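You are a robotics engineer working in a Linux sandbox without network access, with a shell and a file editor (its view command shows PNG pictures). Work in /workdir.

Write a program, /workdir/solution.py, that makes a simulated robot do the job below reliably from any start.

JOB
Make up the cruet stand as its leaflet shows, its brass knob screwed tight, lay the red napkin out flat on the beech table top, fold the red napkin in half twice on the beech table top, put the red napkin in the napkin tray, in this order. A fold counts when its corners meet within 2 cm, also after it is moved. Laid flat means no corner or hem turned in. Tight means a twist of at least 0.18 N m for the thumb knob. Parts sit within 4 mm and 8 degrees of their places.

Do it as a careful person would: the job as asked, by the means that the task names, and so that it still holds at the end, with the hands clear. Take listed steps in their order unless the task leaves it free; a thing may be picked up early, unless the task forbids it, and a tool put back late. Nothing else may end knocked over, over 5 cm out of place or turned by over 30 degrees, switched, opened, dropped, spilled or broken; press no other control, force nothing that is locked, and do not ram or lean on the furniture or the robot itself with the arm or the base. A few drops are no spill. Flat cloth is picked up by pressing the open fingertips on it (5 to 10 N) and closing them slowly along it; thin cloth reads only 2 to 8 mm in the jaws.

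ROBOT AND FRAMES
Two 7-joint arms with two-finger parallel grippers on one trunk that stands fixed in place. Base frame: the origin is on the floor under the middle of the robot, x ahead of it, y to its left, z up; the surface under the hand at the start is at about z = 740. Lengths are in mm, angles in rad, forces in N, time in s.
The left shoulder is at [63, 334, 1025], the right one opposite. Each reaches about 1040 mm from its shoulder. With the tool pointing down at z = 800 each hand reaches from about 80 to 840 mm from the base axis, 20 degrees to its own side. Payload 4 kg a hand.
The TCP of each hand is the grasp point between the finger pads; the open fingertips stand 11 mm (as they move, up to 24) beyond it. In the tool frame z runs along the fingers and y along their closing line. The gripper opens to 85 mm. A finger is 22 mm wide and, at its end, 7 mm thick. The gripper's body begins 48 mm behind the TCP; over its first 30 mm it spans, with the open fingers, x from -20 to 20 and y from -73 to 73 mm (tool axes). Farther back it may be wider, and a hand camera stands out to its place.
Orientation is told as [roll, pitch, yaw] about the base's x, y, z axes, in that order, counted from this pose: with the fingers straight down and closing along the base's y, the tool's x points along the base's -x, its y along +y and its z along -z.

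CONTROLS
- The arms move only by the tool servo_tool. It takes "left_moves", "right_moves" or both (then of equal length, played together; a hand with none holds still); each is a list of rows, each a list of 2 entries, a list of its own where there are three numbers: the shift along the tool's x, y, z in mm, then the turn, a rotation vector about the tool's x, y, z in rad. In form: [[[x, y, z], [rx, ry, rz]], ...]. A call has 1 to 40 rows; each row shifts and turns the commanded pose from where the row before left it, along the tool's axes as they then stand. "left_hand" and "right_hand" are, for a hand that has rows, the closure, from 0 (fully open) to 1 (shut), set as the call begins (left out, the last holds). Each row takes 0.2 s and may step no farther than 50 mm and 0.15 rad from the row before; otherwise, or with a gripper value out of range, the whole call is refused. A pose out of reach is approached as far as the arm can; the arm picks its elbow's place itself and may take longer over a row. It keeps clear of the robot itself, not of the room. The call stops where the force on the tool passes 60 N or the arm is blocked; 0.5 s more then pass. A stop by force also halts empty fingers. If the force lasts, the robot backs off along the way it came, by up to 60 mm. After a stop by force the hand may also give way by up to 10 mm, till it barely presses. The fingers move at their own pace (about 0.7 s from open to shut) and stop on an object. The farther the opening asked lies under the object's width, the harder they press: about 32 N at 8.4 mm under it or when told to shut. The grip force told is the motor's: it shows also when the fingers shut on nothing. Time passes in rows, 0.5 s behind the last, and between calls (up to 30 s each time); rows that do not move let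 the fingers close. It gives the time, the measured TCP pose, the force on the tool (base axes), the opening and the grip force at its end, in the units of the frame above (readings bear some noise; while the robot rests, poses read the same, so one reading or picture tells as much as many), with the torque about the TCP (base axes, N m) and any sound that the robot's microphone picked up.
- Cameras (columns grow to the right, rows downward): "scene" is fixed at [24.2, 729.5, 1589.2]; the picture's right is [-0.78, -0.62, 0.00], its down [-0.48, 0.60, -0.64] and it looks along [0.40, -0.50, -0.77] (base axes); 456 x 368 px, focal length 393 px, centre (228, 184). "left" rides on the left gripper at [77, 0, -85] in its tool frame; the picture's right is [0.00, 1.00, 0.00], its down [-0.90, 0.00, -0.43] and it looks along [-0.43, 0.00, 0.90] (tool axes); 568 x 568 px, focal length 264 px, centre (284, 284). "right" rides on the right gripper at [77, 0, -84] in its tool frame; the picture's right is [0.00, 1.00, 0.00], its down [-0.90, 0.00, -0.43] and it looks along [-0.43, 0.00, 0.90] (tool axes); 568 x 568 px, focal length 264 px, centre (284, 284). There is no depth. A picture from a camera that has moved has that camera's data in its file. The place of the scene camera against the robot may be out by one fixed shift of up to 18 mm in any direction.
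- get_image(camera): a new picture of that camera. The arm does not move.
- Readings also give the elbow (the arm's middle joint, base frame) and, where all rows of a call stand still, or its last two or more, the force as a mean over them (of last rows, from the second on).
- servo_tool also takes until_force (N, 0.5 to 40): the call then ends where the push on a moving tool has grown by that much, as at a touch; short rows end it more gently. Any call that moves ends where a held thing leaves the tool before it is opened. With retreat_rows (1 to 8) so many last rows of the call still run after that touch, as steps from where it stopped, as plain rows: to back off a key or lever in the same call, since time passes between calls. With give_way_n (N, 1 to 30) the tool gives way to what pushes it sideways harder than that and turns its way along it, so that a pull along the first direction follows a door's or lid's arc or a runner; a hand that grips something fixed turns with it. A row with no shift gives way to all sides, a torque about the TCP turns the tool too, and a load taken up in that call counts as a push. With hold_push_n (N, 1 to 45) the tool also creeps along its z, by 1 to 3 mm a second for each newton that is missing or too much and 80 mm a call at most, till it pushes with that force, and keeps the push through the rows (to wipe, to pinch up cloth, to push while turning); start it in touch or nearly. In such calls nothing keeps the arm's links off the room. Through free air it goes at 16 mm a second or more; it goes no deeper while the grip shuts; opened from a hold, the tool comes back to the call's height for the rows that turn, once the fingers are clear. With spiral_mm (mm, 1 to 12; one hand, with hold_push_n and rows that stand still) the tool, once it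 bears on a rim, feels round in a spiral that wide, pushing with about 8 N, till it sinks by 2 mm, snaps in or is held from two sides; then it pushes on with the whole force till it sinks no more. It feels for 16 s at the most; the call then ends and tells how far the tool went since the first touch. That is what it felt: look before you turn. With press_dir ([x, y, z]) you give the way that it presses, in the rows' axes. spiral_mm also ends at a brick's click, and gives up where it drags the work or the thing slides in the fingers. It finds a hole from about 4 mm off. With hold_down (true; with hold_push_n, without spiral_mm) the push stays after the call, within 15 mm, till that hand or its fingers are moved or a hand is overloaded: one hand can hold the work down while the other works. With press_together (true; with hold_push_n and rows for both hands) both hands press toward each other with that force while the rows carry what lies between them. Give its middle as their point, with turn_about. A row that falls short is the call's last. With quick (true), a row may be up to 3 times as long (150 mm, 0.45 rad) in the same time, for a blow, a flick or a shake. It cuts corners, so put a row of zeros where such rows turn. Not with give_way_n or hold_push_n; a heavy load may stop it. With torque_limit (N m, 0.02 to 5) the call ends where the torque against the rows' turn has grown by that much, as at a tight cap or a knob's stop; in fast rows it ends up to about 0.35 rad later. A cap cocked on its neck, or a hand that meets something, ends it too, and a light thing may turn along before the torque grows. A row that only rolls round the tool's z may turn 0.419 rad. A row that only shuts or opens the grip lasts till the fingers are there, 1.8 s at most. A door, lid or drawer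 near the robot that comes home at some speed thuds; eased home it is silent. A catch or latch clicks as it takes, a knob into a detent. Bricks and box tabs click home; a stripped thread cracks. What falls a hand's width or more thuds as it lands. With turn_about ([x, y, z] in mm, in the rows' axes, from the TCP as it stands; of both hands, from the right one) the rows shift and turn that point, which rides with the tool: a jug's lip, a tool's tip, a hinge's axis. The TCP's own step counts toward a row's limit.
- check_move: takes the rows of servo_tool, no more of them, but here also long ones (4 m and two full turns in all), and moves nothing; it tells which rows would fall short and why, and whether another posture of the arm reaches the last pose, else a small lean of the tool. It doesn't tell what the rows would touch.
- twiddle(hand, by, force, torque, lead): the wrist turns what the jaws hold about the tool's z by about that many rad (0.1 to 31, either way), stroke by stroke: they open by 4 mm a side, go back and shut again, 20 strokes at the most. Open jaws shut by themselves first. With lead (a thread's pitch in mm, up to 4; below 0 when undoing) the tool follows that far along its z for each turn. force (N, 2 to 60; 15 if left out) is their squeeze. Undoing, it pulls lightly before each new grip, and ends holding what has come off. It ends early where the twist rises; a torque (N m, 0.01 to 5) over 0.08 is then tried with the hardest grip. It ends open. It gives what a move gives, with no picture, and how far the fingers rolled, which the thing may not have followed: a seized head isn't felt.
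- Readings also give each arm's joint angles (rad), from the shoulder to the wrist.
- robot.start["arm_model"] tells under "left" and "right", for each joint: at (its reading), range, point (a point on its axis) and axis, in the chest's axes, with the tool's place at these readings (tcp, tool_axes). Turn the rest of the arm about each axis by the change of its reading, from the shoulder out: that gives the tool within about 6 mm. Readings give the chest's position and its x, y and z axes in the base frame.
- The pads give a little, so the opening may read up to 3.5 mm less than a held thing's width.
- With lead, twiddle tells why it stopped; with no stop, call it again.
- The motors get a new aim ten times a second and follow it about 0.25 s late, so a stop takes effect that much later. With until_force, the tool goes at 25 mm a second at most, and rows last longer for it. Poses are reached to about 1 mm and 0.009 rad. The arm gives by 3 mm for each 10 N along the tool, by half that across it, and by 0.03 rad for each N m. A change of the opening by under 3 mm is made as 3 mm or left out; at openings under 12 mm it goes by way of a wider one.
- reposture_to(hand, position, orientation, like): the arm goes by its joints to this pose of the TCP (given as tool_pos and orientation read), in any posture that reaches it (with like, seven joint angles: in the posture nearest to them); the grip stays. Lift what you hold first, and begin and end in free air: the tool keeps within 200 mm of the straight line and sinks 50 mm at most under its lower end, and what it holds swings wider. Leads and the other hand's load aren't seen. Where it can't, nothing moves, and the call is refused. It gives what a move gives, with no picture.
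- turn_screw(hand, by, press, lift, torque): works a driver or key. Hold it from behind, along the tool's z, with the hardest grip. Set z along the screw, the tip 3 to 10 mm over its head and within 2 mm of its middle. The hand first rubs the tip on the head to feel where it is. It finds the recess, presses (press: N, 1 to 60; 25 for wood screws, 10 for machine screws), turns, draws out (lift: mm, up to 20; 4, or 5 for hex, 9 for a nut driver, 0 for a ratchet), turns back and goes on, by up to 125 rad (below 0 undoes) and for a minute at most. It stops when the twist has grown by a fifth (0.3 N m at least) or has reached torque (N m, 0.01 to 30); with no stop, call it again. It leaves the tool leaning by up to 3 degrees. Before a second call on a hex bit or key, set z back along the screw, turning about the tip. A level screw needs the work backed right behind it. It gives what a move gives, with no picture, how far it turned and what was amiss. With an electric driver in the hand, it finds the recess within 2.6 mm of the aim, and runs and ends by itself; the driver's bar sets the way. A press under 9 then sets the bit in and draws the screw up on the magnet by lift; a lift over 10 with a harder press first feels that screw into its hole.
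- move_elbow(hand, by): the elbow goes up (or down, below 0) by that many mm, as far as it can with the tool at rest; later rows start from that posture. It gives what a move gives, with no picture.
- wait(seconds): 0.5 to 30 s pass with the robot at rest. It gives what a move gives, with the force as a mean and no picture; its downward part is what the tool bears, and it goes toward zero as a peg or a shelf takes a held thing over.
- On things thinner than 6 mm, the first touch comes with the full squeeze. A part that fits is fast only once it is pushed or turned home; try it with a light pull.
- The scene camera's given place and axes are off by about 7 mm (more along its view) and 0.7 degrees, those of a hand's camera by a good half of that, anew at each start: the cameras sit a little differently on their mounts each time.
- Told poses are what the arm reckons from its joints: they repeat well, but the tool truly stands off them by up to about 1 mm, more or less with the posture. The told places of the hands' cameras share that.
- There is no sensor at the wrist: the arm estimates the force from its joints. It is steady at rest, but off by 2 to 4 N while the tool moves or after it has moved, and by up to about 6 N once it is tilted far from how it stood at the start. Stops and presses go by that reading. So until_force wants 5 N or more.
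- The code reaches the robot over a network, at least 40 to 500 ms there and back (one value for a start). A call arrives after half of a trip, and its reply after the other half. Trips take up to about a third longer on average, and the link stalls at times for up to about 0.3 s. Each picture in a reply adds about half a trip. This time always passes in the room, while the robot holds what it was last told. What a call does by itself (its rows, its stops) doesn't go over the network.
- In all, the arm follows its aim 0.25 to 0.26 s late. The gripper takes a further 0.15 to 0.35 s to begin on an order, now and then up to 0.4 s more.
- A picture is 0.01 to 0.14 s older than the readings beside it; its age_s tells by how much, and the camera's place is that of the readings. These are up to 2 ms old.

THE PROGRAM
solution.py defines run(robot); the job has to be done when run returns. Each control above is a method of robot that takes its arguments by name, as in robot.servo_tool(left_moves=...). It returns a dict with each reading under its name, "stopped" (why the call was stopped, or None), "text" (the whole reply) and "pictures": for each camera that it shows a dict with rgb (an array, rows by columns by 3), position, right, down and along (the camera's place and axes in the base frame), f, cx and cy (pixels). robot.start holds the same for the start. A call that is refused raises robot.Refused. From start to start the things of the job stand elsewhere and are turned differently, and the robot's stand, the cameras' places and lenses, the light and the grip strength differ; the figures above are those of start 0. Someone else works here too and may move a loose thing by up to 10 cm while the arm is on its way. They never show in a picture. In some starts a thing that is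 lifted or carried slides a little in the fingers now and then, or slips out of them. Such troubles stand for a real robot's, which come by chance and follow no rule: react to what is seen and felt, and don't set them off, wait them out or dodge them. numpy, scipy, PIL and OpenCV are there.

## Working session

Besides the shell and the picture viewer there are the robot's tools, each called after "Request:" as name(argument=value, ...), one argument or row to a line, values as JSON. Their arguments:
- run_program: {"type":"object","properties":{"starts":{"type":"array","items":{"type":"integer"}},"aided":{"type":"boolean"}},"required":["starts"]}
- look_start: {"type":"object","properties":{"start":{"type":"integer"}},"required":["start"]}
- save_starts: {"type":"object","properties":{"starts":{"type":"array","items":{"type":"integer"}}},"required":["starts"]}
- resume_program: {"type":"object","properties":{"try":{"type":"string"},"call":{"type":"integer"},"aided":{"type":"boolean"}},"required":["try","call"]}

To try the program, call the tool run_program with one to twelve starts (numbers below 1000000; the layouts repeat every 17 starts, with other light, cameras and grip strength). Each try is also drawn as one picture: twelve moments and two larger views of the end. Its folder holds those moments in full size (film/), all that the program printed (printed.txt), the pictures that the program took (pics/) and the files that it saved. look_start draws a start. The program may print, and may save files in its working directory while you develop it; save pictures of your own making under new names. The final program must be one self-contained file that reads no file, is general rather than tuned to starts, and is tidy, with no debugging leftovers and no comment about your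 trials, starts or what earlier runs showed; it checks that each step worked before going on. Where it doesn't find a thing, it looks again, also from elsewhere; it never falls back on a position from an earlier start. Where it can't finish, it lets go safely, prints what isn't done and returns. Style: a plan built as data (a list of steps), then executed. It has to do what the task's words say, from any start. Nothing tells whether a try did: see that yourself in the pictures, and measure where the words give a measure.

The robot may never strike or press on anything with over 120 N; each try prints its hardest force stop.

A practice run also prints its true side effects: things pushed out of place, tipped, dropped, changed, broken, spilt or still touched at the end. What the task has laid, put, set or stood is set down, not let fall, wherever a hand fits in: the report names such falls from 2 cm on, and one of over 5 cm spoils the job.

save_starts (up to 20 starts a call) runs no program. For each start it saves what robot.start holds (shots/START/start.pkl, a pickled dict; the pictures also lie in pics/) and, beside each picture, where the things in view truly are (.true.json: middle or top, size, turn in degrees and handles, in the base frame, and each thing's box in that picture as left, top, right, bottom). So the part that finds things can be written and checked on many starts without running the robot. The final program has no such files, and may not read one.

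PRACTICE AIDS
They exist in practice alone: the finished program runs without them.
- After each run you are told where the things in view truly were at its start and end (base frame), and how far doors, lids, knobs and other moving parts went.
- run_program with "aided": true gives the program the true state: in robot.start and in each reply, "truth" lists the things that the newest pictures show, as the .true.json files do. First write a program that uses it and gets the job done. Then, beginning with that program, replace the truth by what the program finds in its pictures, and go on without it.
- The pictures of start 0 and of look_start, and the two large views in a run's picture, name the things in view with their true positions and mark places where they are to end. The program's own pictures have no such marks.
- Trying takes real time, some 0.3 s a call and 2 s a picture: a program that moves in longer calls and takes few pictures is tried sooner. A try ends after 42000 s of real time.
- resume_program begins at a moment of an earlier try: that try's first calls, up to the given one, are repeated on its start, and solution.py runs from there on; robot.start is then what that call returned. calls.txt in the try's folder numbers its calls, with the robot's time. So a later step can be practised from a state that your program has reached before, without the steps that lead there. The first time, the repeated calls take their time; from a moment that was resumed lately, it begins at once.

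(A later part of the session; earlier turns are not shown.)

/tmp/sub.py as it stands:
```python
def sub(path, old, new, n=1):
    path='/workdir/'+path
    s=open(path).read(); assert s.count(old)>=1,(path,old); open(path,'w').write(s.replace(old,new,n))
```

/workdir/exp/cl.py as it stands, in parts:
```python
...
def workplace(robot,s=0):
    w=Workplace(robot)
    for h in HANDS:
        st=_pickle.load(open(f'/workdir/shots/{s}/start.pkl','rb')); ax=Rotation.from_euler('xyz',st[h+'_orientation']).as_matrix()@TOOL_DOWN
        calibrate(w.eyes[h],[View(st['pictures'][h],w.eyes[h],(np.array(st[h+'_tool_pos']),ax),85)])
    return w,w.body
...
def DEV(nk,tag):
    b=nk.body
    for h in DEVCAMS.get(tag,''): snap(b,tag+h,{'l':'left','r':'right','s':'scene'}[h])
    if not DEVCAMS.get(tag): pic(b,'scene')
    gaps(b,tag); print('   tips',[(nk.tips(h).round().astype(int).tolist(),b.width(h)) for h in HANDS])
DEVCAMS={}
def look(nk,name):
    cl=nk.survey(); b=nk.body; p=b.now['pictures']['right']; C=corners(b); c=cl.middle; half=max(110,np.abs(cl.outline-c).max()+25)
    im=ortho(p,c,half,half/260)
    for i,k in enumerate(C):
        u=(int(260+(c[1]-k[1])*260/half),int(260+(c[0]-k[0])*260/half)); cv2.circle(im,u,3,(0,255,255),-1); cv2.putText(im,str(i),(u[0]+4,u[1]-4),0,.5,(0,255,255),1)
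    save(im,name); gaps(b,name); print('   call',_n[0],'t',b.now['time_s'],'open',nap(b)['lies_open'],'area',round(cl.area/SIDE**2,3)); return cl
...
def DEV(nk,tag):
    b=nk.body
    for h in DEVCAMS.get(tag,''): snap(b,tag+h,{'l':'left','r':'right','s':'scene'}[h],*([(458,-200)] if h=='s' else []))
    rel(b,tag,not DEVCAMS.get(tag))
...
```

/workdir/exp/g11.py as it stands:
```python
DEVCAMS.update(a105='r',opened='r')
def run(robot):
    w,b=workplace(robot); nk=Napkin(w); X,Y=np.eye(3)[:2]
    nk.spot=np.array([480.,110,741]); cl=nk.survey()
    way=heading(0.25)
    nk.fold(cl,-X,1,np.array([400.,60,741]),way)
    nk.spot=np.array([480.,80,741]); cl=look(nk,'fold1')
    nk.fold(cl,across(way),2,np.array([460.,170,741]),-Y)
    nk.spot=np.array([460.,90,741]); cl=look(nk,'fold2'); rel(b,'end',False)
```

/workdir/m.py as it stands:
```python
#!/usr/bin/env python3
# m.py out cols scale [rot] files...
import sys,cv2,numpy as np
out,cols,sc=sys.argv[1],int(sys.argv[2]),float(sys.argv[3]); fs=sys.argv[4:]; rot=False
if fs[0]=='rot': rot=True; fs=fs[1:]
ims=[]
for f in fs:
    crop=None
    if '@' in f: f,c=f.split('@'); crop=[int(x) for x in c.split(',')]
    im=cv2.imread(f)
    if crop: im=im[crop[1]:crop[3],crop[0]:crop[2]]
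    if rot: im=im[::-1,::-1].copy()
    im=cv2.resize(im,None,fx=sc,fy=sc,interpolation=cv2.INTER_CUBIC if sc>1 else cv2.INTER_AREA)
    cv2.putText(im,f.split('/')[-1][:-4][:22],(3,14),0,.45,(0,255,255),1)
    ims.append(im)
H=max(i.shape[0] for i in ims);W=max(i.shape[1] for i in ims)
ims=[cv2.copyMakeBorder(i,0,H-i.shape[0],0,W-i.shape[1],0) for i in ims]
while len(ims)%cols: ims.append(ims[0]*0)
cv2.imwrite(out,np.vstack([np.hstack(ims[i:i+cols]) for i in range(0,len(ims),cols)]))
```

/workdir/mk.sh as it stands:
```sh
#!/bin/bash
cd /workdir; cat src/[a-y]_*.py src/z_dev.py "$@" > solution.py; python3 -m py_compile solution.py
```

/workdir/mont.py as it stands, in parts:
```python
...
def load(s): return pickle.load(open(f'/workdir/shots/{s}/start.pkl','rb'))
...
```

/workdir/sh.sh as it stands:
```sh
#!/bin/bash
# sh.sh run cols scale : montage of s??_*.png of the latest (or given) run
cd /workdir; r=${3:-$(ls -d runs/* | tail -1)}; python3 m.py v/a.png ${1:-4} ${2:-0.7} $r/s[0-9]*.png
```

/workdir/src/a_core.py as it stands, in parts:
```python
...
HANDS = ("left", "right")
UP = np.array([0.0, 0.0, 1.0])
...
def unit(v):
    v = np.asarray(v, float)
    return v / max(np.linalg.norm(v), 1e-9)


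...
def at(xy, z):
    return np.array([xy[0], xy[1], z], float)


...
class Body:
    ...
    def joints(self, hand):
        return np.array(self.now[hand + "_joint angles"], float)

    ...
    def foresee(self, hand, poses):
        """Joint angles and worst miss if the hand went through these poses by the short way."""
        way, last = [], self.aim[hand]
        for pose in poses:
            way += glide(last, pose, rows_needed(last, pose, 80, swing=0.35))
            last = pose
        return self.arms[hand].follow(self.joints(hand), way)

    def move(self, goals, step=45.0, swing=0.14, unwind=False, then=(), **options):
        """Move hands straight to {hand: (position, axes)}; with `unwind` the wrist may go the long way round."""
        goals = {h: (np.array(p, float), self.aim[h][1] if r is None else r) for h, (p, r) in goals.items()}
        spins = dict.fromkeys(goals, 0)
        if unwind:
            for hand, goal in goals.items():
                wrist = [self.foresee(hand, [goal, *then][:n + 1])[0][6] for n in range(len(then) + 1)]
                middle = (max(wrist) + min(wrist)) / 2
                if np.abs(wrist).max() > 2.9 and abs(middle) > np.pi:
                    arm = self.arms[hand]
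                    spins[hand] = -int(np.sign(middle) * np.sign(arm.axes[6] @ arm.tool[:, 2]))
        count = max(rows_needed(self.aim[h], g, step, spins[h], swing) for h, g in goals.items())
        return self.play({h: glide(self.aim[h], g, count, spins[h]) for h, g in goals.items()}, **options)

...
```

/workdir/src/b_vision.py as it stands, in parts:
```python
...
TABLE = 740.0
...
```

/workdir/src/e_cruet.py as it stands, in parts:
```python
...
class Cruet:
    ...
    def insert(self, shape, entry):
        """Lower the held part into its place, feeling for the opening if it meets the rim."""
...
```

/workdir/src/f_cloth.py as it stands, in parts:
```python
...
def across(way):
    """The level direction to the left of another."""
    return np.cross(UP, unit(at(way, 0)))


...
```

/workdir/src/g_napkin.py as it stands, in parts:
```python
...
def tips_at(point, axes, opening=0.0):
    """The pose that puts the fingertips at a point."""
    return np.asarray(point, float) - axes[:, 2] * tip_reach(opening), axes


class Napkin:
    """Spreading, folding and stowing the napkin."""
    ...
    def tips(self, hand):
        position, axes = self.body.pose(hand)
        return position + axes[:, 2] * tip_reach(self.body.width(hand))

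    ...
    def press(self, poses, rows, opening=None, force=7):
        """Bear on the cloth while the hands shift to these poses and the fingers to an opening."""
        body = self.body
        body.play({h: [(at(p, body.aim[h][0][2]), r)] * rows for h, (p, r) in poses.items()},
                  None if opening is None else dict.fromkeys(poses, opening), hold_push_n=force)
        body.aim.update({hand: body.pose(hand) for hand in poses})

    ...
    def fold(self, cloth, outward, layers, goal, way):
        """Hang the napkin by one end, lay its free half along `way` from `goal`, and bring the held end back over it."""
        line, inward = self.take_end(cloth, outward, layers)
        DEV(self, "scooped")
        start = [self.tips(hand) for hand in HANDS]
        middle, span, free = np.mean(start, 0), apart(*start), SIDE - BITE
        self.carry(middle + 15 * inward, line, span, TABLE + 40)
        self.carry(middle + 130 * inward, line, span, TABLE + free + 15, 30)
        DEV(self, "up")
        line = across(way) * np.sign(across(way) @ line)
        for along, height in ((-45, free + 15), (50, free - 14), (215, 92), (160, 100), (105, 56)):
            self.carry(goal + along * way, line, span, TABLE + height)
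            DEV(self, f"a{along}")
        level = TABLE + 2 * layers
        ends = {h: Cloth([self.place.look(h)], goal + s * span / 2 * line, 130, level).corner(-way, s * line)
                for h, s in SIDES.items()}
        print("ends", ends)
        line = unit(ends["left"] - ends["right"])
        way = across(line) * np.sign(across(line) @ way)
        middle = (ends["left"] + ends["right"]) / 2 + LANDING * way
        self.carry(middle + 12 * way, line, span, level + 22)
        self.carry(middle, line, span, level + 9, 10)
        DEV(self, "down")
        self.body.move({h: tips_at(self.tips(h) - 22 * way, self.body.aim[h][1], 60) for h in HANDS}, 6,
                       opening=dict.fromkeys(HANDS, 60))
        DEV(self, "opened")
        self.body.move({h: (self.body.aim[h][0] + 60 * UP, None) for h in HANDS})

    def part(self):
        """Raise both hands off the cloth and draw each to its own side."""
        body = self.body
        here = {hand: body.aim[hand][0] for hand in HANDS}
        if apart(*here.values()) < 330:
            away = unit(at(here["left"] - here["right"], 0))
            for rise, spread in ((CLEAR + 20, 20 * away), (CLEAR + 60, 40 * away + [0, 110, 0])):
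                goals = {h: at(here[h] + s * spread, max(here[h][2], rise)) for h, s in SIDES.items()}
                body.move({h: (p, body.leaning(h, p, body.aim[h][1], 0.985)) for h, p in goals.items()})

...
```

```bash
cd /workdir && cat src/b_vision.py; python3 -c "
import pickle
s=pickle.load(open('shots/0/start.pkl','rb'))
print(s['arm_model']['right']['range'], s['arm_model']['left']['range'])"; grep -n "#19" runs/064_start0/log.txt | cut -c1-600
```

```text
# ---------------------------------------------------------------- cameras

TABLE = 740.0
ENDLESS = 9.0

# Bounds on log brightness, log red/green and log green/blue, each counted from the beech top's.
TINTS = {
    "beech": ((-0.9, 0.6), (-0.07, 0.075), (-0.10, 0.11)),
    "blue": ((-1.0, 0.3), (-0.50, -0.25), (-0.65, -0.37)),
    "grey": ((-0.9, 0.1), (-0.23, -0.07), (-0.37, -0.15)),
    "white": ((-0.7, ENDLESS), (-0.22, -0.02), (-0.33, -0.09)),
    "steel": ((-0.7, ENDLESS), (-0.24, -0.04), (-0.36, -0.12)),
    "black": ((-ENDLESS, -0.5), (-0.35, 0.075), (-0.50, 0.12)),
    "yellow": ((-1.7, ENDLESS), (-0.04, 0.40), (0.25, ENDLESS)),
    "green": ((-2.0, 0.2), (-ENDLESS, -0.12), (-0.08, 0.45)),
    "brown": ((-1.4, -0.2), (0.06, 0.30), (-0.08, 0.32)),
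    "red": ((-ENDLESS, ENDLESS), (0.36, ENDLESS), (-0.50, -0.02)),
    "hole": ((-ENDLESS, -1.15), (-ENDLESS, ENDLESS), (-ENDLESS, ENDLESS)),
}
TINT_SOFTNESS = np.array([0.2, 0.03, 0.06])

# Edges of one open fingertip in the tool frame, each with its brighter side on the right.
FINGER_EDGES = (((11, 44.1, -26), (11, 44.1, 3)), ((11, 49.4, -6), (11, 49.4, -24)),
                ((7, 42.5, 9.2), (-7, 42.5, 9.2)), ((-10.5, 42.5, 1), (-10.5, 42.5, -16)))
MOUNT_SPREAD = np.array([4.0, 4.0, 7.0, 0.007, 0.007, 0.007])


def pick(image, pixels, outside=0.0):
    """Values of an image at (column, row) positions."""
    return ndimage.map_coordinates(image, [pixels[..., 1], pixels[..., 0]], order=1, cval=outside)


def mesh(xs, ys, z):
    return np.stack(np.broadcast_arrays(np.asarray(xs, float)[:, None], np.asarray(ys, float)[None], float(z)), -1)


def ring(count):
    angles = np.arange(count) * 2 * np.pi / count
    return np.stack([np.cos(angles), np.sin(angles), 0 * angles], 1)


def hand_boxes(opening):
    """The gripper as boxes (lowest corner, highest corner) in the tool frame."""
    gap, tip = opening / 2, tip_reach(opening)
    finger = [((-11, gap, tip - 8), (11, gap + 7.5, tip)), ((-11, gap, tip - 30), (11, gap + 12, tip - 8)),
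              ((-14, gap, tip - 48), (14, gap + 22, tip - 30))]
    mirrored = [((low[0], -high[1], low[2]), (high[0], -low[1], high[2])) for low, high in finger]
    wide = 62 + 0.13 * opening
    rest = [((-20, -wide + 14, -48), (20, -gap, tip - 48)), ((-20, gap, -48), (20, wide - 14, tip - 48)),
            ((-20, -wide, -78), (20, wide, -48)), ((-44, -wide, -110), (44, wide, -78)),
            ((-48, -48, -300), (48, 48, -110)), ((40, -26, -125), (100, 26, -70))]
    return np.array(finger + mirrored + rest, float)


def clearance(position, axes, opening, cloud):
    """The least distance between the gripper in this pose and a cloud of points."""
    boxes, local = hand_boxes(opening), (cloud - position) @ axes
    gaps = np.maximum(np.maximum(boxes[:, :1] - local, local - boxes[:, 1:]), 0)
    return float(np.linalg.norm(gaps, axis=2).min())


def droop(axes, opening):
    """How far the gripper's lowest corner hangs under the TCP."""
    return float(-(hand_boxes(opening) * axes[2]).min(1).sum(1).min())


class Eye:
    """What has been learnt about a hand camera: how it sits on its mount and how it renders beech."""

    def __init__(self):
        self.mount = np.zeros(6)
        self.beech = None


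class View:
    """One picture from a hand camera."""

    def __init__(self, picture, eye, tool, opening):
        self.eye, self.tool, self.opening = eye, tool, opening
        self.focal, self.middle = picture["f"], np.array([picture["cx"], picture["cy"]]) - 0.5
        axes = np.array([picture["right"], picture["down"], picture["along"]], float).T
        self.told = np.array(picture["position"], float), Rotation.from_matrix(axes).as_matrix()
        rgb = np.asarray(picture["rgb"], np.float32)
        self.light = np.log(rgb.mean(2) + 10)
        logs = np.log(cv2.GaussianBlur(rgb, (0, 0), 0.6) + 6)
        self.logs = np.dstack([logs.mean(2), logs[..., 0] - logs[..., 1], logs[..., 1] - logs[..., 2]])
        self.channels = np.array([self.light, 1.5 * self.logs[..., 1], self.logs[..., 2]])
        self.cache = {}

    def camera(self, mount=None):
        mount = self.eye.mount if mount is None else mount
        return self.told[0] + self.told[1] @ mount[:3], self.told[1] @ turn(mount[3:])

    def project(self, points, mount=None):
        position, axes = self.camera(mount)
        local = (points - position) @ axes
        return local[..., :2] / np.maximum(local[..., 2:], 1.0) * self.focal + self.middle

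    def from_tool(self, points):
        return self.tool[0] + np.asarray(points, float) @ self.tool[1].T

    def clear(self):
        """1 where the picture is not taken up by the gripper."""
        if "clear" not in self.cache:
            mask = self.cache["clear"] = np.ones(self.light.shape, np.float32)
            for low, high in hand_boxes(self.opening)[:-2]:
                corners = np.array(list(itertools.product(*zip(low - 1.5, high + 1.5))))
                corners[:, 0] = np.minimum(corners[:, 0], 30)
                pixels = np.clip(self.project(self.from_tool(corners)), -2000, 2000)
                cv2.fillConvexPoly(mask, cv2.convexHull(pixels.astype(np.int32)), 0)
            mask[int(0.8 * len(mask)):] = 0
        return self.cache["clear"]

    def colours(self):
        """Log brightness, red/green and green/blue, counted from the beech top's."""
        if "colours" not in self.cache:
            colours = self.cache["colours"] = self.logs - self.eye.beech
            beech = (np.abs(colours) < [0.9, 0.04, 0.06]).all(2) & (self.clear() > 0)
            if beech.sum() > 5000:
                colours[..., 0] -= np.median(colours[beech, 0])
        return self.cache["colours"]

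    def tint(self, name):
        """From -1 where a pixel surely lacks this tint to 1 where it has it; 0 behind the gripper."""
        if name not in self.cache:
            low, high = np.array(TINTS[name]).T
            margin = np.minimum(self.colours() - low, high - self.colours()) / TINT_SOFTNESS
            self.cache[name] = (np.clip(margin.min(2), -1, 1) * self.clear()).astype(np.float32)
        return self.cache[name]

    def tint_at(self, name, points):
        return pick(self.tint(name), self.project(points))

    def sees(self, points):
        return pick(self.clear(), self.project(points))

    def contour(self, points, tangents, mount=None, coloured=False):
        """An edge in the picture, for fit_edges."""
        image = self.channels if coloured else self.light
        return image, self.project(points, mount), self.project(points + 0.3 * tangents, mount)


def mean_tint(views, name, points):
    seen = sum(view.sees(points) for view in views)
    return sum(view.tint_at(name, points) for view in views) / np.maximum(seen, 1.0)


def right_of(pixels, ahead):
    along = ahead - pixels
    along /= np.maximum(np.linalg.norm(along, axis=-1, keepdims=True), 1e-9)
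    return np.stack([-along[..., 1], along[..., 0]], -1)


def find_edges(image, pixels, ahead, reach):
    """The steepest edge near each point of a contour: its place, the normal, and whether it is there at all.

    In a grey image only a rise to the right counts; in a stack of channels any change does."""
    normals, steps = right_of(pixels, ahead), np.arange(-reach - 1.5, reach + 1.6, 0.125)
    lines = pixels[:, None] + normals[:, None] * steps[:, None]

    def slope(channel):
        profile = sum(pick(channel, lines + side * normals[:, None, ::-1] * [1, -1], np.nan) for side in (-1, 0, 1))
        return np.nan_to_num(ndimage.gaussian_filter1d(profile / 3, 6, axis=1, order=1)[:, 12:-12] * 8)

    rise = slope(image) if image.ndim == 2 else np.linalg.norm([slope(channel) for channel in image], axis=0)
    return pixels + normals * steps[12:-12][rise.argmax(1), None], normals, rise.max(1) > 0.04


def fit_edges(contours, guess, spread, reaches):
    """Parameters that lay contours(parameters) on the pictures' edges, and how many of their points then fit."""
    guess = best = np.array(guess, float)
    for reach in reaches:
        edges = [find_edges(*contour, reach) for contour in contours(best)]

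        def gaps(trial):
            return np.concatenate([((contour[1] - place) * normal).sum(1)[found]
                                   for contour, (place, normal, found) in zip(contours(trial), edges)])

        def misses(trial):
            scale = max(reach / 5, 0.5)
            sizes = gaps(trial) / scale
            return np.r_[(trial - guess) / spread, scale * np.sign(sizes) * np.sqrt(np.log1p(sizes ** 2))]

        best = guess + spread * optimize.least_squares(lambda x: misses(guess + spread * x), (best - guess) / spread,
                                                       ftol=1e-5).x
    return best, int((np.abs(gaps(best)) < 0.8).sum())


def finger_contour(views):
    """The open fingertips as a function of the mount, in the median of these pictures."""
    image, view = np.median([view.light for view in views], 0), views[0]
    lines = [(np.array(a) * [1, side, 1], np.array(b) * [1, side, 1], side)
             for a, b in FINGER_EDGES for side in (1, -1)]
    points = view.from_tool(np.vstack([np.linspace(a, b, 12) for a, b, _ in lines]))
    tangents = np.repeat([unit(b - a) * side for a, b, side in lines], 12, 0) @ view.tool[1].T
    return lambda mount: (image, *view.contour(points, tangents, mount)[1:])


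def calibrate(eye, views):
    """Learn a camera's mount from its own fingertips, and its colour of beech, from views of the table."""
    contour = finger_contour(views)
    image = cv2.GaussianBlur(contour(np.zeros(6))[0], (0, 0), 1.2)

    def contrast(mount):
        _, pixels, ahead = contour(mount)
        across = 2 * right_of(pixels, ahead)
        return np.clip(pick(image, pixels + across) - pick(image, pixels - across), -0.4, 0.4).sum()

    sideways, forward = np.arange(-9, 9.1, 1.5), np.arange(-18, 18.1, 3.0)
    rough = max((np.r_[shift, 0, 0, 0] for shift in itertools.product(sideways, sideways, forward)), key=contrast)
    eye.mount, fitting = fit_edges(lambda mount: [contour(mount)], rough, MOUNT_SPREAD, (5, 3, 2))
    if fitting < 48:
        raise Failed("the camera does not show the fingertips clearly")
    samples = np.vstack([view.logs[20:300:4, 80:-80:4].reshape(-1, 3) for view in views])
    woody = samples[(samples[:, 1] > 0.04) & (samples[:, 1] < 0.3) & (samples[:, 2] > 0.06) & (samples[:, 2] < 0.5)]
    eye.beech = np.median(woody, 0)
    eye.beech = np.median(woody[(np.abs(woody - eye.beech) < [0.5, 0.05, 0.08]).all(1)], 0)
[[-3.05433, 3.05433], [-2.19911, 2.19911], [-3.05433, 3.05433], [0.03491, 2.53073], [-3.05433, 3.05433], [-2.04204, 2.04204], [-3.05433, 3.05433]] [[-3.05433, 3.05433], [-2.19911, 2.19911], [-3.05433, 3.05433], [0.03491, 2.53073], [-3.05433, 3.05433], [-2.04204, 2.04204], [-3.05433, 3.05433]]
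19:#19 446.7 servo L10 [458.3, 242.9, 950.2] [-0.0, 0.0, -1.56] q[1.8, 0.2, 1.1, -2.0] F[0, 0, 0] w2.0 g5.3 R10 [450.7, -15.7, 940.9] [0.0, 0.0, 1.56] q[1.4, 1.4, 2.1, 3.1] F[0, 0, 1] w2.0 g31.5  [7s] {'right hand out of reach, approached as far as the arm can': 'row 6 (row 6: joint 6, 7 at its end (1 is at the shoulder); short by 11.0 mm and 0.0 rad)'}
```

```bash
cd /workdir && head -5 runs/064_start0/log.txt | cut -c1-220; python3 -c "
import pickle,numpy as np
f=open('runs/064_start0/data.pkl','rb')
while True:
    try: d=pickle.load(f)
    except EOFError: break
    n=d['now']
    for h in ('left','right'): print(d['n'],h,n[h+'_tool_pos'],n[h+'_orientation'],n[h+'_joint angles'],n[h+'_elbow'])
"; for r in 050 056 060 063; do grep -h " R[0-9]" runs/${r}_start0/log.txt | sed -E 's/.* R[0-9]+ (\[[^]]*\] \[[^]]*\] q\[[^]]*\]).*/\1/' | awk 'NR%9==1' | head -8; echo; done
```

```text
#1 409.6 servo L1 [393.4, 440.9, 1080.5] [-0.0, 0.0, 0.0] q[1.6, 0.6, 1.6, 2.8] F[1, 0, -1] w60.7 g0.0 R1 [485.3, 90.3, 1040.9] [0.0, 0.0, -0.0] q[0.8, 0.7, 1.7, 2.1] F[-1, -1, -1] w85.1 g0.0  [1s] 
#2 411.8 servo L3 [389.4, 568.5, 1081.0] [0.0, 0.0, 0.0] q[1.5, 0.7, 1.7, 3.0] F[0, 0, 0] w60.7 g0.1 R3 [490.5, -38.4, 1040.6] [0.0, 0.0, -0.0] q[1.2, 0.6, 1.6, 2.1] F[1, 0, 0] w85.1 g0.2  [1s] 
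#3 413.3 servo L4 [399.8, 419.1, 1080.0] [0.0, 0.0, 0.0] q[1.6, 0.6, 1.6, 2.7] F[0, 2, -1] w60.7 g0.0  [1s] 
#4 415.7 servo R4 [479.9, 109.1, 1039.4] [0.0, 0.0, 0.01] q[0.7, 0.7, 1.7, 2.1] F[-1, -1, 1] w85.1 g0.0  [1s] 
#5   pic right [[643.0, 271.0, 741.0], [328.0, 265.0, 748.0], [323.0, -37.0, 741.0], [641.0, -44.0, 741.0]] 0.97
5 left [400.1, 418.9, 1080.3] [-0.002, 0.002, 0.002] [-1.271, 0.585, -1.677, 1.613, 0.579, 1.595, 2.728] [115.0, 551.1, 1379.0]
5 right [479.9, 109.1, 1039.4] [0.002, 0.0, 0.007] [0.543, 0.897, -0.925, 0.705, 0.686, 1.74, 2.053] [343.2, -169.1, 1291.0]
17 left [372.4, 241.4, 764.9] [0.07, 0.003, -1.578] [0.164, 0.585, -0.173, 2.318, 0.583, 0.216, -2.438] [289.0, 297.9, 1376.1]
17 right [370.4, -14.7, 768.4] [-0.08, -0.004, 1.567] [0.154, 1.098, -1.168, 1.902, 1.288, 1.093, 2.805] [429.0, -282.1, 1221.9]
[480.2, 109.6, 1040.1] [-0.0, 0.0, -0.0] q[0.7, 0.7, 1.8, 2.0]
[603.2, -20.2, 764.7] [0.07, 0.0, 1.56] q[1.0, -0.0, 1.1, -2.1]
[418.5, 110.0, 1039.1] [0.0, -0.0, 0.01] q[0.9, 0.7, 1.7, 1.9]
[341.2, 241.6, 764.8] [-0.05, 0.0, 0.02] q[0.9, 0.8, 1.3, 1.6]
[343.1, -70.0, 840.7] [0.0, 0.0, -0.11] q[2.0, 0.8, 0.9, 1.5]

[539.1, 90.5, 1039.9] [-0.0, 0.0, 0.0] q[0.4, 0.8, 1.9, 2.2]
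[480.1, -32.7, 765.1] [0.06, 0.0, -0.08] q[1.6, 0.9, 0.9, 1.8]

[490.2, -18.4, 1000.9] [0.0, 0.0, -0.0] q[1.2, 0.6, 1.5, 2.1]
[609.7, -24.0, 764.4] [0.05, -0.0, 1.59] q[1.0, -0.0, 1.1, -2.0]
[310.5, -18.1, 770.1] [-0.01, 0.0, 1.58] q[2.0, -0.0, 0.5, -2.4]
[347.0, -17.4, 771.4] [0.02, 0.0, -0.18] q[1.9, 0.7, 0.6, 1.5]
[348.3, 118.1, 874.4] [0.0, 0.0, -0.04] q[1.4, 0.5, 1.1, 1.7]
[420.6, 159.6, 1040.3] [0.0, 0.0, -0.0] q[0.7, 0.5, 1.7, 2.0]

[481.2, 76.8, 1039.9] [-0.0, -0.0, -0.0] q[0.8, 0.7, 1.7, 2.0]
[479.7, 19.1, 772.3] [0.0, -0.0, 1.54] q[1.5, -0.1, 0.8, -2.3]
[668.1, 20.4, 911.6] [-0.04, -0.02, 1.54] q[0.5, -0.1, 1.5, -2.1]
[423.7, -0.7, 910.0] [0.0, -0.0, 1.54] q[1.6, -0.1, 1.0, -2.2]
```

```bash
cd /workdir && cat > /tmp/e.py <<'E'
import sys; sys.path.insert(0,'/tmp')
from sub import sub
sub('src/a_core.py','''                wrist = [self.foresee(hand, [goal, *then][:n + 1])[0][6] for n in range(len(then) + 1)]
                middle = (max(wrist) + min(wrist)) / 2
                if np.abs(wrist).max() > 2.9 and abs(middle) > np.pi:
''','''                joints = np.array([self.foresee(hand, [goal, *then][:n + 1])[0] for n in range(len(then) + 1)])
                winding = joints[:, 6] + 0.85 * joints[:, 4]
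                middle = (winding.max() + winding.min()) / 2
                if np.abs(joints[:, 6]).max() > 2.6 and abs(middle) > np.pi + 0.2:
''')
E
python3 /tmp/e.py && ./mk.sh exp/cl.py exp/g11.py
```

```text
(no output)
```

Request:
resume_program(
  try="060_start0",
  call=173,
  aided=true,
)

```text
start 0: the program ran to its end; ended at 547 s after 80 calls; force stops 0; side effects: none; picture: runs/065_start0/film.png
truly, at the start (base frame, mm): cruet stand middle [625.0, 358.0, 803.0], turned -108.0 degrees; handle post middle [487.0, 543.0, 796.0], turned -90.0 degrees; salt shaker middle [344.0, 370.0, 778.0], turned -42.0 degrees; pepper shaker middle [376.0, 288.0, 778.0], turned 62.0 degrees; sesame oil cruet middle [481.0, 378.0, 784.0], turned -110.0 degrees; rice vinegar cruet middle [376.0, 443.0, 784.0], turned -11.0 degrees; thumb knob middle [441.0, 585.0, 751.0], turned -153.0 degrees; red napkin middle [765.0, -213.0, 770.0], its own corners [[749.0, -84.0, 759.0], [663.0, -251.0, 756.0], [801.0, -341.0, 757.0], [862.0, -172.0, 757.0]], 32% lying open; beech table top top [648.0, 100.0, 740.0], turned -90.0 degrees; napkin tray top [458.0, -220.0, 745.0], turned -90.0 degrees; napkin tray middle [458.0, -220.0, 754.0], turned -90.0 degrees; peg board middle [457.0, 543.0, 755.0], turned -90.0 degrees; leaflet middle [848.0, 332.0, 873.0], turned -89.0 degrees
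truly, at the end (base frame, mm): cruet stand middle [625.0, 358.0, 803.0], turned -108.0 degrees; handle post middle [487.0, 543.0, 796.0], turned -90.0 degrees; salt shaker middle [344.0, 370.0, 778.0], turned -42.0 degrees; pepper shaker middle [335.0, 536.0, 778.0], turned 61.0 degrees; sesame oil cruet middle [481.0, 378.0, 784.0], turned -110.0 degrees; rice vinegar cruet middle [376.0, 443.0, 784.0], turned -11.0 degrees; thumb knob middle [441.0, 585.0, 751.0], turned -153.0 degrees; red napkin middle [473.0, 95.0, 745.0], its own corners [[397.0, 164.0, 746.0], [411.0, 158.0, 748.0], [391.0, 161.0, 742.0], [392.0, 174.0, 741.0]], 27% lying open; beech table top top [648.0, 100.0, 740.0], turned -90.0 degrees; napkin tray top [458.0, -220.0, 745.0], turned -90.0 degrees; peg board middle [457.0, 543.0, 755.0], turned -90.0 degrees; napkin tray middle [458.0, -220.0, 754.0], turned -90.0 degrees
(left the tool)
scooped  [[643, 271, 741], [373, 258, 748], [370, -33, 744], [638, -45, 741]]
   tips [([374, 240, 741], 2.0), ([370, -13, 741], 2.0)]
up       [[507, 282, 754], [501, 258, 1033], [501, -34, 1030], [503, -30, 741]]
a-45     [[307, 210, 755], [321, 188, 1034], [392, -94, 1030], [388, -90, 741]]
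a50      [[355, 221, 747], [413, 212, 1005], [484, -70, 1002], [429, -78, 741]]
a215     [[363, 227, 746], [572, 253, 839], [645, -29, 835], [431, -77, 741]]
a160     [[363, 227, 746], [519, 239, 847], [591, -43, 844], [431, -77, 741]]
a105     [[363, 227, 746], [466, 226, 802], [538, -57, 800], [431, -77, 741]]
ends {'left': array([361.95364144, 228.57790958, 742.        ]), 'right': array([429.18208086, -80.58529372, 742.        ])}
down     [[356, 225, 745], [409, 225, 758], [471, -60, 755], [431, -77, 741]]
   tips [([413, 208, 751], 2.0), ([467, -41, 752], 2.0)]
opened   [[353, 223, 745], [377, 222, 742], [449, -66, 742], [431, -78, 741]]
fold1    [[353, 223, 745], [377, 222, 742], [449, -66, 742], [431, -78, 741]] gaps [24, 21, 310, 296, 304, 304]
   call 42 t 486.3 open 0.51 area 0.473
scooped  [[362, 180, 743], [380, 185, 746], [449, -66, 742], [431, -78, 741]]
   tips [([498, 215, 741], 9.6), ([386, 186, 742], 3.3)]
up       [[396, 54, 1028], [415, 59, 1031], [430, 57, 741], [408, 59, 743]]
a-45     [[379, 215, 1030], [398, 215, 1031], [410, 212, 741], [390, 222, 743]]
a50      [[378, 120, 1000], [397, 120, 1002], [392, 162, 741], [389, 169, 741]]
a215     [[378, -44, 835], [397, -44, 837], [392, 160, 744], [393, 174, 741]]
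a160     [[378, 10, 843], [397, 10, 844], [392, 160, 744], [393, 174, 741]]
a105     [[378, 65, 799], [397, 65, 801], [392, 161, 743], [393, 174, 741]]
ends {'left': array([547.80301328, 182.79531207, 744.        ]), 'right': array([393.25536247, 175.25466064, 744.        ])}
down     [390, 130, 755] [[19, 1, 2], [2, 31, -13], [3, 44, -14]] spread 48
   tips [([530, 136, 753], 9.2), ([414, 131, 753], 2.6)]
opened   [397, 164, 746] [[14, -6, 2], [-6, -3, -4], [-5, 10, -5]] spread 25
fold2    [[397, 164, 746], [411, 158, 748], [391, 161, 742], [392, 174, 741]] gaps [15, 13, 12, 21, 7, 25]
   call 80 t 546.9 open 0.27 area 0.253
end      [397, 164, 746] [[14, -6, 2], [-6, -3, -4], [-5, 10, -5]] spread 25
```

```bash
cd /workdir && ./sh.sh 3 0.9; ls runs/065_start0/*.png
```

```text
runs/065_start0/film.png
runs/065_start0/s01_a105r.png
runs/065_start0/s02_openedr.png
runs/065_start0/s03_fold1.png
runs/065_start0/s04_a105r.png
runs/065_start0/s05_openedr.png
runs/065_start0/s06_fold2.png
```

View /workdir/v/a.png

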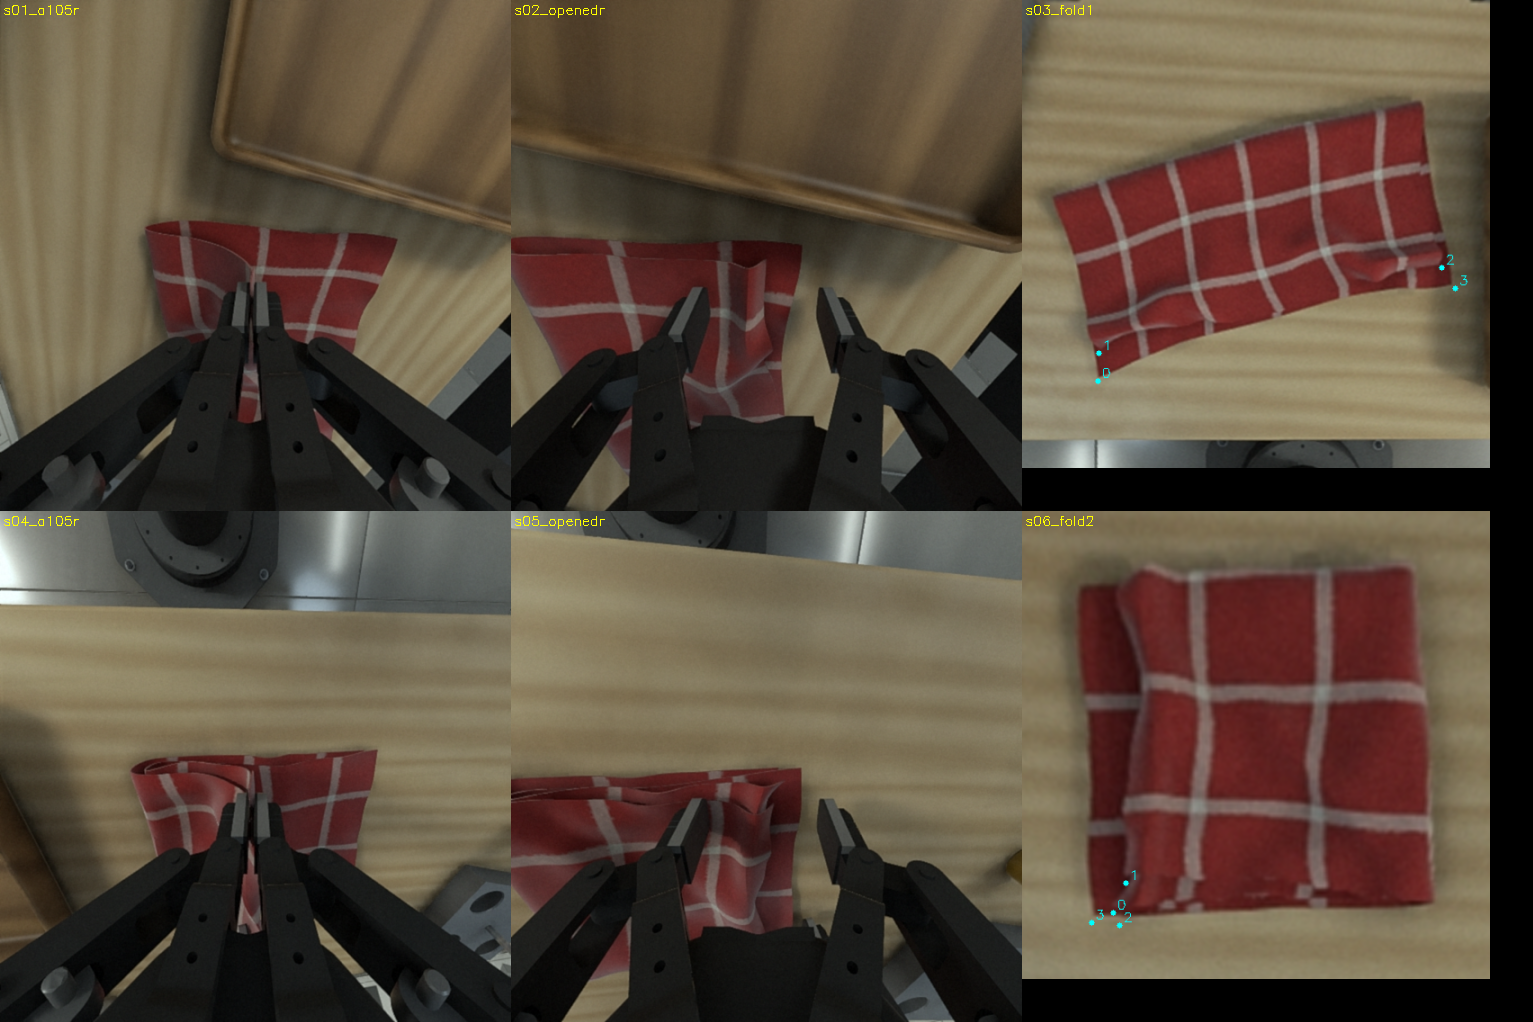

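```bash
cd /workdir && cat > /tmp/e.py <<'E'
import sys; sys.path.insert(0,'/tmp')
from sub import sub
sub('src/g_napkin.py','''        self.body.move({h: tips_at(self.tips(h) - 22 * way, self.body.aim[h][1], 60) for h in HANDS}, 6,
                       opening=dict.fromkeys(HANDS, 60))
        DEV(self, "opened")
        self.body.move({h: (self.body.aim[h][0] + 60 * UP, None) for h in HANDS})
''','''        self.release(HANDS, -way, level)

    def release(self, hands, outward, level):
        """Let go of a scooped edge, then pin the cloth with one finger and stroke its ridge flat with the other."""
        body = self.body
        pins, axes = {h: self.tips(h) - 4 * outward for h in hands}, {h: body.aim[h][1] for h in hands}

        def poses(opening, height):
            return {h: tips_at(at(pins[h] + outward * opening / 2, level + height), axes[h], opening) for h in hands}

        body.move(poses(56, 9), 6, opening=dict.fromkeys(hands, 56))
        DEV(self, "opened")
        body.move(poses(56, 26))
        body.move(poses(20, 26), 6, opening=dict.fromkeys(hands, 20))
        body.move(poses(20, 8), 9)
        self.press(poses(20, 8), 7, force=6)
        DEV(self, "pressed")
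        for opening in (30, 40, 50):
            self.press(poses(opening, 8), 3, opening, force=6)
        DEV(self, "stroked")
        body.move(poses(50, 70))
''')
E
python3 /tmp/e.py && sed -i "1s/.*/DEVCAMS.update(pressed='r',stroked='r')/" exp/g11.py && ./mk.sh exp/cl.py exp/g11.py
```

```text
(no output)
```

Request:
resume_program(
  try="060_start0",
  call=173,
  aided=true,
)

```text
start 0: the program crashed; ended at 544 s after 83 calls; force stops 0; side effects: tt napkin is still touched; picture: runs/066_start0/film.png
truly, at the start (base frame, mm): cruet stand middle [625.0, 358.0, 803.0], turned -108.0 degrees; handle post middle [487.0, 543.0, 796.0], turned -90.0 degrees; salt shaker middle [344.0, 370.0, 778.0], turned -42.0 degrees; pepper shaker middle [376.0, 288.0, 778.0], turned 62.0 degrees; sesame oil cruet middle [481.0, 378.0, 784.0], turned -110.0 degrees; rice vinegar cruet middle [376.0, 443.0, 784.0], turned -11.0 degrees; thumb knob middle [441.0, 585.0, 751.0], turned -153.0 degrees; red napkin middle [765.0, -213.0, 770.0], its own corners [[749.0, -84.0, 759.0], [663.0, -251.0, 756.0], [801.0, -341.0, 757.0], [862.0, -172.0, 757.0]], 32% lying open; beech table top top [648.0, 100.0, 740.0], turned -90.0 degrees; napkin tray top [458.0, -220.0, 745.0], turned -90.0 degrees; napkin tray middle [458.0, -220.0, 754.0], turned -90.0 degrees; peg board middle [457.0, 543.0, 755.0], turned -90.0 degrees; leaflet middle [848.0, 332.0, 873.0], turned -89.0 degrees
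truly, at the end (base frame, mm): cruet stand middle [625.0, 358.0, 803.0], turned -108.0 degrees; handle post middle [487.0, 543.0, 796.0], turned -90.0 degrees; salt shaker middle [344.0, 370.0, 778.0], turned -42.0 degrees; pepper shaker middle [335.0, 536.0, 778.0], turned 61.0 degrees; sesame oil cruet middle [481.0, 378.0, 784.0], turned -110.0 degrees; rice vinegar cruet middle [376.0, 443.0, 784.0], turned -11.0 degrees; thumb knob middle [441.0, 585.0, 751.0], turned -153.0 degrees; red napkin middle [487.0, 70.0, 763.0], its own corners [[391.0, 63.0, 817.0], [427.0, 30.0, 768.0], [484.0, 192.0, 742.0], [453.0, 200.0, 741.0]], 22% lying open; beech table top top [648.0, 100.0, 740.0], turned -90.0 degrees; napkin tray middle [458.0, -220.0, 754.0], turned -90.0 degrees; linen basket middle [764.0, -214.0, 758.0], turned -111.0 degrees; leaflet middle [848.0, 332.0, 873.0], turned -89.0 degrees
41], 2.3)]
up       [[494, 277, 751], [504, 261, 1030], [503, -33, 1030], [513, -28, 742]]
a-45     [[304, 210, 755], [319, 192, 1034], [392, -93, 1029], [393, -83, 741]]
a50      [[360, 226, 747], [411, 215, 1005], [484, -70, 1001], [432, -77, 741]]
a215     [[363, 228, 746], [571, 257, 840], [644, -29, 835], [432, -77, 741]]
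a160     [[363, 228, 746], [518, 244, 848], [591, -43, 843], [432, -77, 741]]
a105     [[363, 228, 746], [465, 229, 803], [538, -56, 799], [432, -77, 741]]
ends {'left': array([362.25049756, 229.62204151, 742.        ]), 'right': array([430.64157906, -80.16688854, 742.        ])}
down     [[355, 227, 745], [409, 229, 758], [472, -58, 754], [432, -76, 741]]
   tips [([413, 210, 752], 2.6), ([468, -40, 751], 2.0)]
opened   [[355, 227, 745], [387, 224, 745], [457, -65, 743], [432, -77, 741]]
pressed  [[355, 227, 746], [389, 224, 741], [458, -64, 742], [433, -76, 741]]
stroked  [[353, 227, 745], [383, 224, 745], [455, -67, 744], [432, -78, 741]]
fold1    [[353, 227, 745], [382, 224, 744], [456, -67, 744], [432, -78, 741]] gaps [29, 26, 315, 300, 311, 306]
   call 55 t 500.2 open 0.51 area 0.477
scooped  [[375, 188, 761], [397, 204, 757], [455, -67, 743], [432, -78, 741]]
   tips [([500, 215, 742], 2.3), ([386, 189, 741], 2.0)]
up       [[405, 58, 1048], [427, 63, 1040], [456, 63, 751], [416, 61, 742]]
a-45     [[391, 213, 1048], [425, 214, 989], [444, 220, 749], [403, 232, 742]]
a50      [[391, 119, 1018], [427, 118, 958], [454, 202, 741], [419, 201, 741]]
a215     [[391, -46, 853], [434, -70, 786], [484, 193, 742], [453, 201, 741]]
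a160     [[391, 8, 861], [425, 3, 801], [485, 193, 742], [453, 201, 741]]
a105     [[391, 63, 818], [427, 30, 768], [484, 192, 742], [453, 200, 741]]
Traceback (most recent call last):
  File "solution.py", line 1864, in run
    nk.fold(cl,across(way),2,np.array([460.,170,741]),-Y)
    ~~~~~~~^^^^^^^^^^^^^^^^^^^^^^^^^^^^^^^^^^^^^^^^^^^^^^
  File "solution.py", line 1583, in fold
    ends = {h: Cloth([self.place.look(h)], goal + s * span / 2 * line, 130, level).corner(-way, s * line)
               ~~~~~^^^^^^^^^^^^^^^^^^^^^^^^^^^^^^^^^^^^^^^^^^^^^^^^^^^^^^^^^^^^^^
  File "solution.py", line 1438, in __init__
    raise Failed("the napkin was not found")
<run_path>.Failed: the napkin was not found
```

```bash
cd /workdir && ./sh.sh 3 0.8
```

```text
(no output)
```

View /workdir/v/a.png

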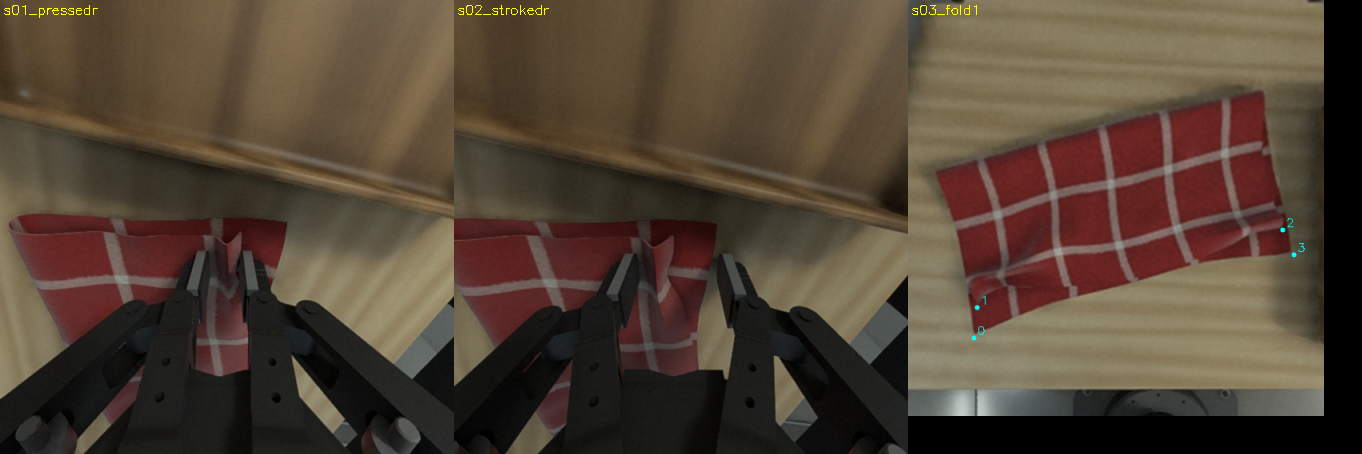

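```bash
cd /workdir; grep -n "" runs/066_start0/calls.txt | sed -n '205,216p' | cut -c1-150; grep -E "^#(3[0-9]) " runs/066_start0/log.txt | cut -c1-120; grep -E "^#(6[4-9]|7[0-6]) " runs/065_start0/log.txt | cut -c1-120
```

```text
205:205 468.5 s servo_tool
206:206 468.8 s get_image
207:207 469.2 s get_image
208:208 469.6 s get_image
209:209 471.4 s servo_tool
210:210 472.6 s servo_tool
211:211 472.9 s get_image
212:212 474.8 s servo_tool
213:213 475.0 s get_image
214:214 476.1 s servo_tool
215:215 477.7 s servo_tool
216:216 478.9 s servo_tool
#30 466.7 servo L3 [523.4, 224.7, 864.6] [0.0, -0.0, -1.32] q[1.7, 0.3, 0.9, -2.3] F[0, 2, -1] w2.6 g4.4 R3 [586.8, -24.
#31   pic scene [[363.0, 228.0, 746.0], [518.0, 244.0, 848.0], [591.0, -43.0, 843.0], [432.0, -77.0, 741.0]] 0.58
#32 468.5 servo L3 [470.3, 210.7, 820.1] [0.0, -0.0, -1.32] q[1.9, 0.4, 0.7, -2.4] F[0, 1, 0] w2.6 g4.8 R3 [533.2, -37.9
#33   pic scene [[363.0, 228.0, 746.0], [465.0, 229.0, 803.0], [538.0, -56.0, 799.0], [432.0, -77.0, 741.0]] 0.56
#34   pic left [[363.0, 228.0, 746.0], [465.0, 229.0, 803.0], [538.0, -56.0, 799.0], [432.0, -77.0, 741.0]] 0.56
#35   pic right [[363.0, 228.0, 746.0], [465.0, 229.0, 803.0], [538.0, -56.0, 799.0], [432.0, -77.0, 741.0]] 0.56
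#36 471.4 servo L3 [424.5, 212.5, 788.3] [0.0, -0.0, -1.35] q[2.1, 0.4, 0.5, -2.5] F[1, 0, 0] w2.6 g5.2 R3 [479.9, -37.9
#37 472.6 servo L2 [413.4, 209.9, 775.6] [0.0, -0.0, -1.35] q[2.1, 0.5, 0.5, -2.6] F[0, 1, 0] w2.6 g5.4 R2 [467.9, -40.3
#38   pic scene [[355.0, 227.0, 745.0], [409.0, 229.0, 758.0], [472.0, -58.0, 754.0], [432.0, -76.0, 741.0]] 0.5
#39 474.8 servo L5 [390.9, 204.1, 770.0] [0.0, -0.0, -1.35] q[2.2, 0.5, 0.4, -2.6] F[1, 1, 0] w56.4 g0.0 R5 [444.2, -44.
#64 525.6 servo L3 [517.7, 12.7, 863.4] [0.13, 0.0, 3.14] q[1.4, 0.6, 1.0, -1.0] F[0, 0, 0] w9.2 g29.4 R3 [402.2, 6.5, 8
#65   pic scene [[378.0, 10.0, 843.0], [397.0, 10.0, 844.0], [392.0, 160.0, 744.0], [393.0, 174.0, 741.0]] 0.32
#66 527.4 servo L3 [517.1, 66.8, 819.3] [0.13, 0.0, 3.14] q[1.6, 0.7, 0.9, -1.0] F[0, 0, 0] w9.2 g29.6 R3 [401.8, 61.6, 
#67   pic right [[378.0, 65.0, 799.0], [397.0, 65.0, 801.0], [392.0, 161.0, 743.0], [393.0, 174.0, 741.0]] 0.31
#68   pic left [[378.0, 64.0, 799.0], [397.0, 64.0, 801.0], [392.0, 161.0, 743.0], [393.0, 174.0, 741.0]] 0.31
#69   pic right [[378.0, 64.0, 799.0], [397.0, 64.0, 801.0], [392.0, 161.0, 743.0], [393.0, 174.0, 741.0]] 0.31
#70 530.1 servo L3 [530.3, 127.5, 789.0] [0.13, -0.01, -3.1] q[1.6, 0.7, 0.8, -1.0] F[0, 0, -1] w9.2 g29.8 R3 [415.1, 11
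#71 531.4 servo L2 [530.4, 139.5, 776.5] [0.13, -0.01, -3.1] q[1.7, 0.7, 0.8, -0.9] F[0, 0, 0] w9.2 g29.7 R2 [414.4, 127
#72   pic scene [[390.0, 130.0, 755.0], [409.0, 131.0, 757.0], [392.0, 161.0, 742.0], [393.0, 174.0, 741.0]] 0.26
#73 533.4 servo L4 [528.5, 160.6, 771.0] [0.13, -0.0, -3.1] q[1.7, 0.7, 0.8, -0.9] F[0, 0, 1] w60.1 g0.0 R4 [413.4, 149.
#74   pic right [[397.0, 164.0, 746.0], [411.0, 158.0, 748.0], [391.0, 161.0, 742.0], [392.0, 174.0, 741.0]] 0.27
#75 535.8 servo L2 [528.9, 160.1, 830.8] [0.13, -0.0, -3.1] q[1.6, 0.7, 0.9, -0.9] F[0, 0, -1] w60.1 g0.2 R2 [413.4, 149
#76 537.7 servo L2 [548.3, 162.5, 909.2] [0.13, -0.0, -3.1] q[1.5, 0.6, 1.1, -0.8] F[0, 1, 0] w60.1 g0.1 R2 [393.9, 148.
```

```bash
cd /workdir && cat > /tmp/e.py <<'E'
import sys; sys.path.insert(0,'/tmp')
from sub import sub
s=open('src/g_napkin.py').read()
i=s.index('    def release('); j=s.index('    def part(')
s=s[:i]+'''    def release(self, hands, outward, level):
        """Let go of a scooped edge, then pin the cloth with one finger and stroke its ridge flat with the other."""
        body = self.body
        held, axes = {h: self.tips(h) for h in hands}, {h: body.aim[h][1] for h in hands}

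        def poses(inner, outer, height):
            return {h: tips_at(at(held[h] + outward * (inner + outer) / 2, level + height), axes[h], outer - inner) for h in hands}

        body.move(poses(-26, 36, 9), 4, opening=dict.fromkeys(hands, 62))
        DEV(self, "opened")
        body.move(poses(-26, 36, 26))
        body.move(poses(-22, 12, 26), 5, opening=dict.fromkeys(hands, 34))
        DEV(self, "above")
        body.move(poses(-29, 5, 6), 5)
        self.press(poses(-29, 5, 6), 7, force=6)
        DEV(self, "pressed")
        for outer in (14, 23, 32, 41):
            self.press(poses(-29, outer, 6), 3, outer + 29, force=6)
            DEV(self, f"s{outer}")
        body.move(poses(-29, 41, 70))
        DEV(self, "left")

'''+s[j:]
open('src/g_napkin.py','w').write(s)
E
python3 /tmp/e.py; cat > exp/r1.py <<'E'
DEVCAMS.update(opened='r',above='r',pressed='r',s23='r',left='r')
def run(robot):
    w,b=workplace(robot); nk=Napkin(w)
    line=unit(at(nk.tips('left')-nk.tips('right'),0)); way=across(line)
    two=abs(line[0])>.7
    out=way*np.sign(way[1]) if two else -way*np.sign(way[0])
    DEV(nk,'down'); nk.release(HANDS,out,TABLE+(4 if two else 2))
    nk.spot=np.array([480.,80,741]); cl=look(nk,'fold')
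E
./mk.sh exp/cl.py exp/r1.py
```

```text
(no output)
```

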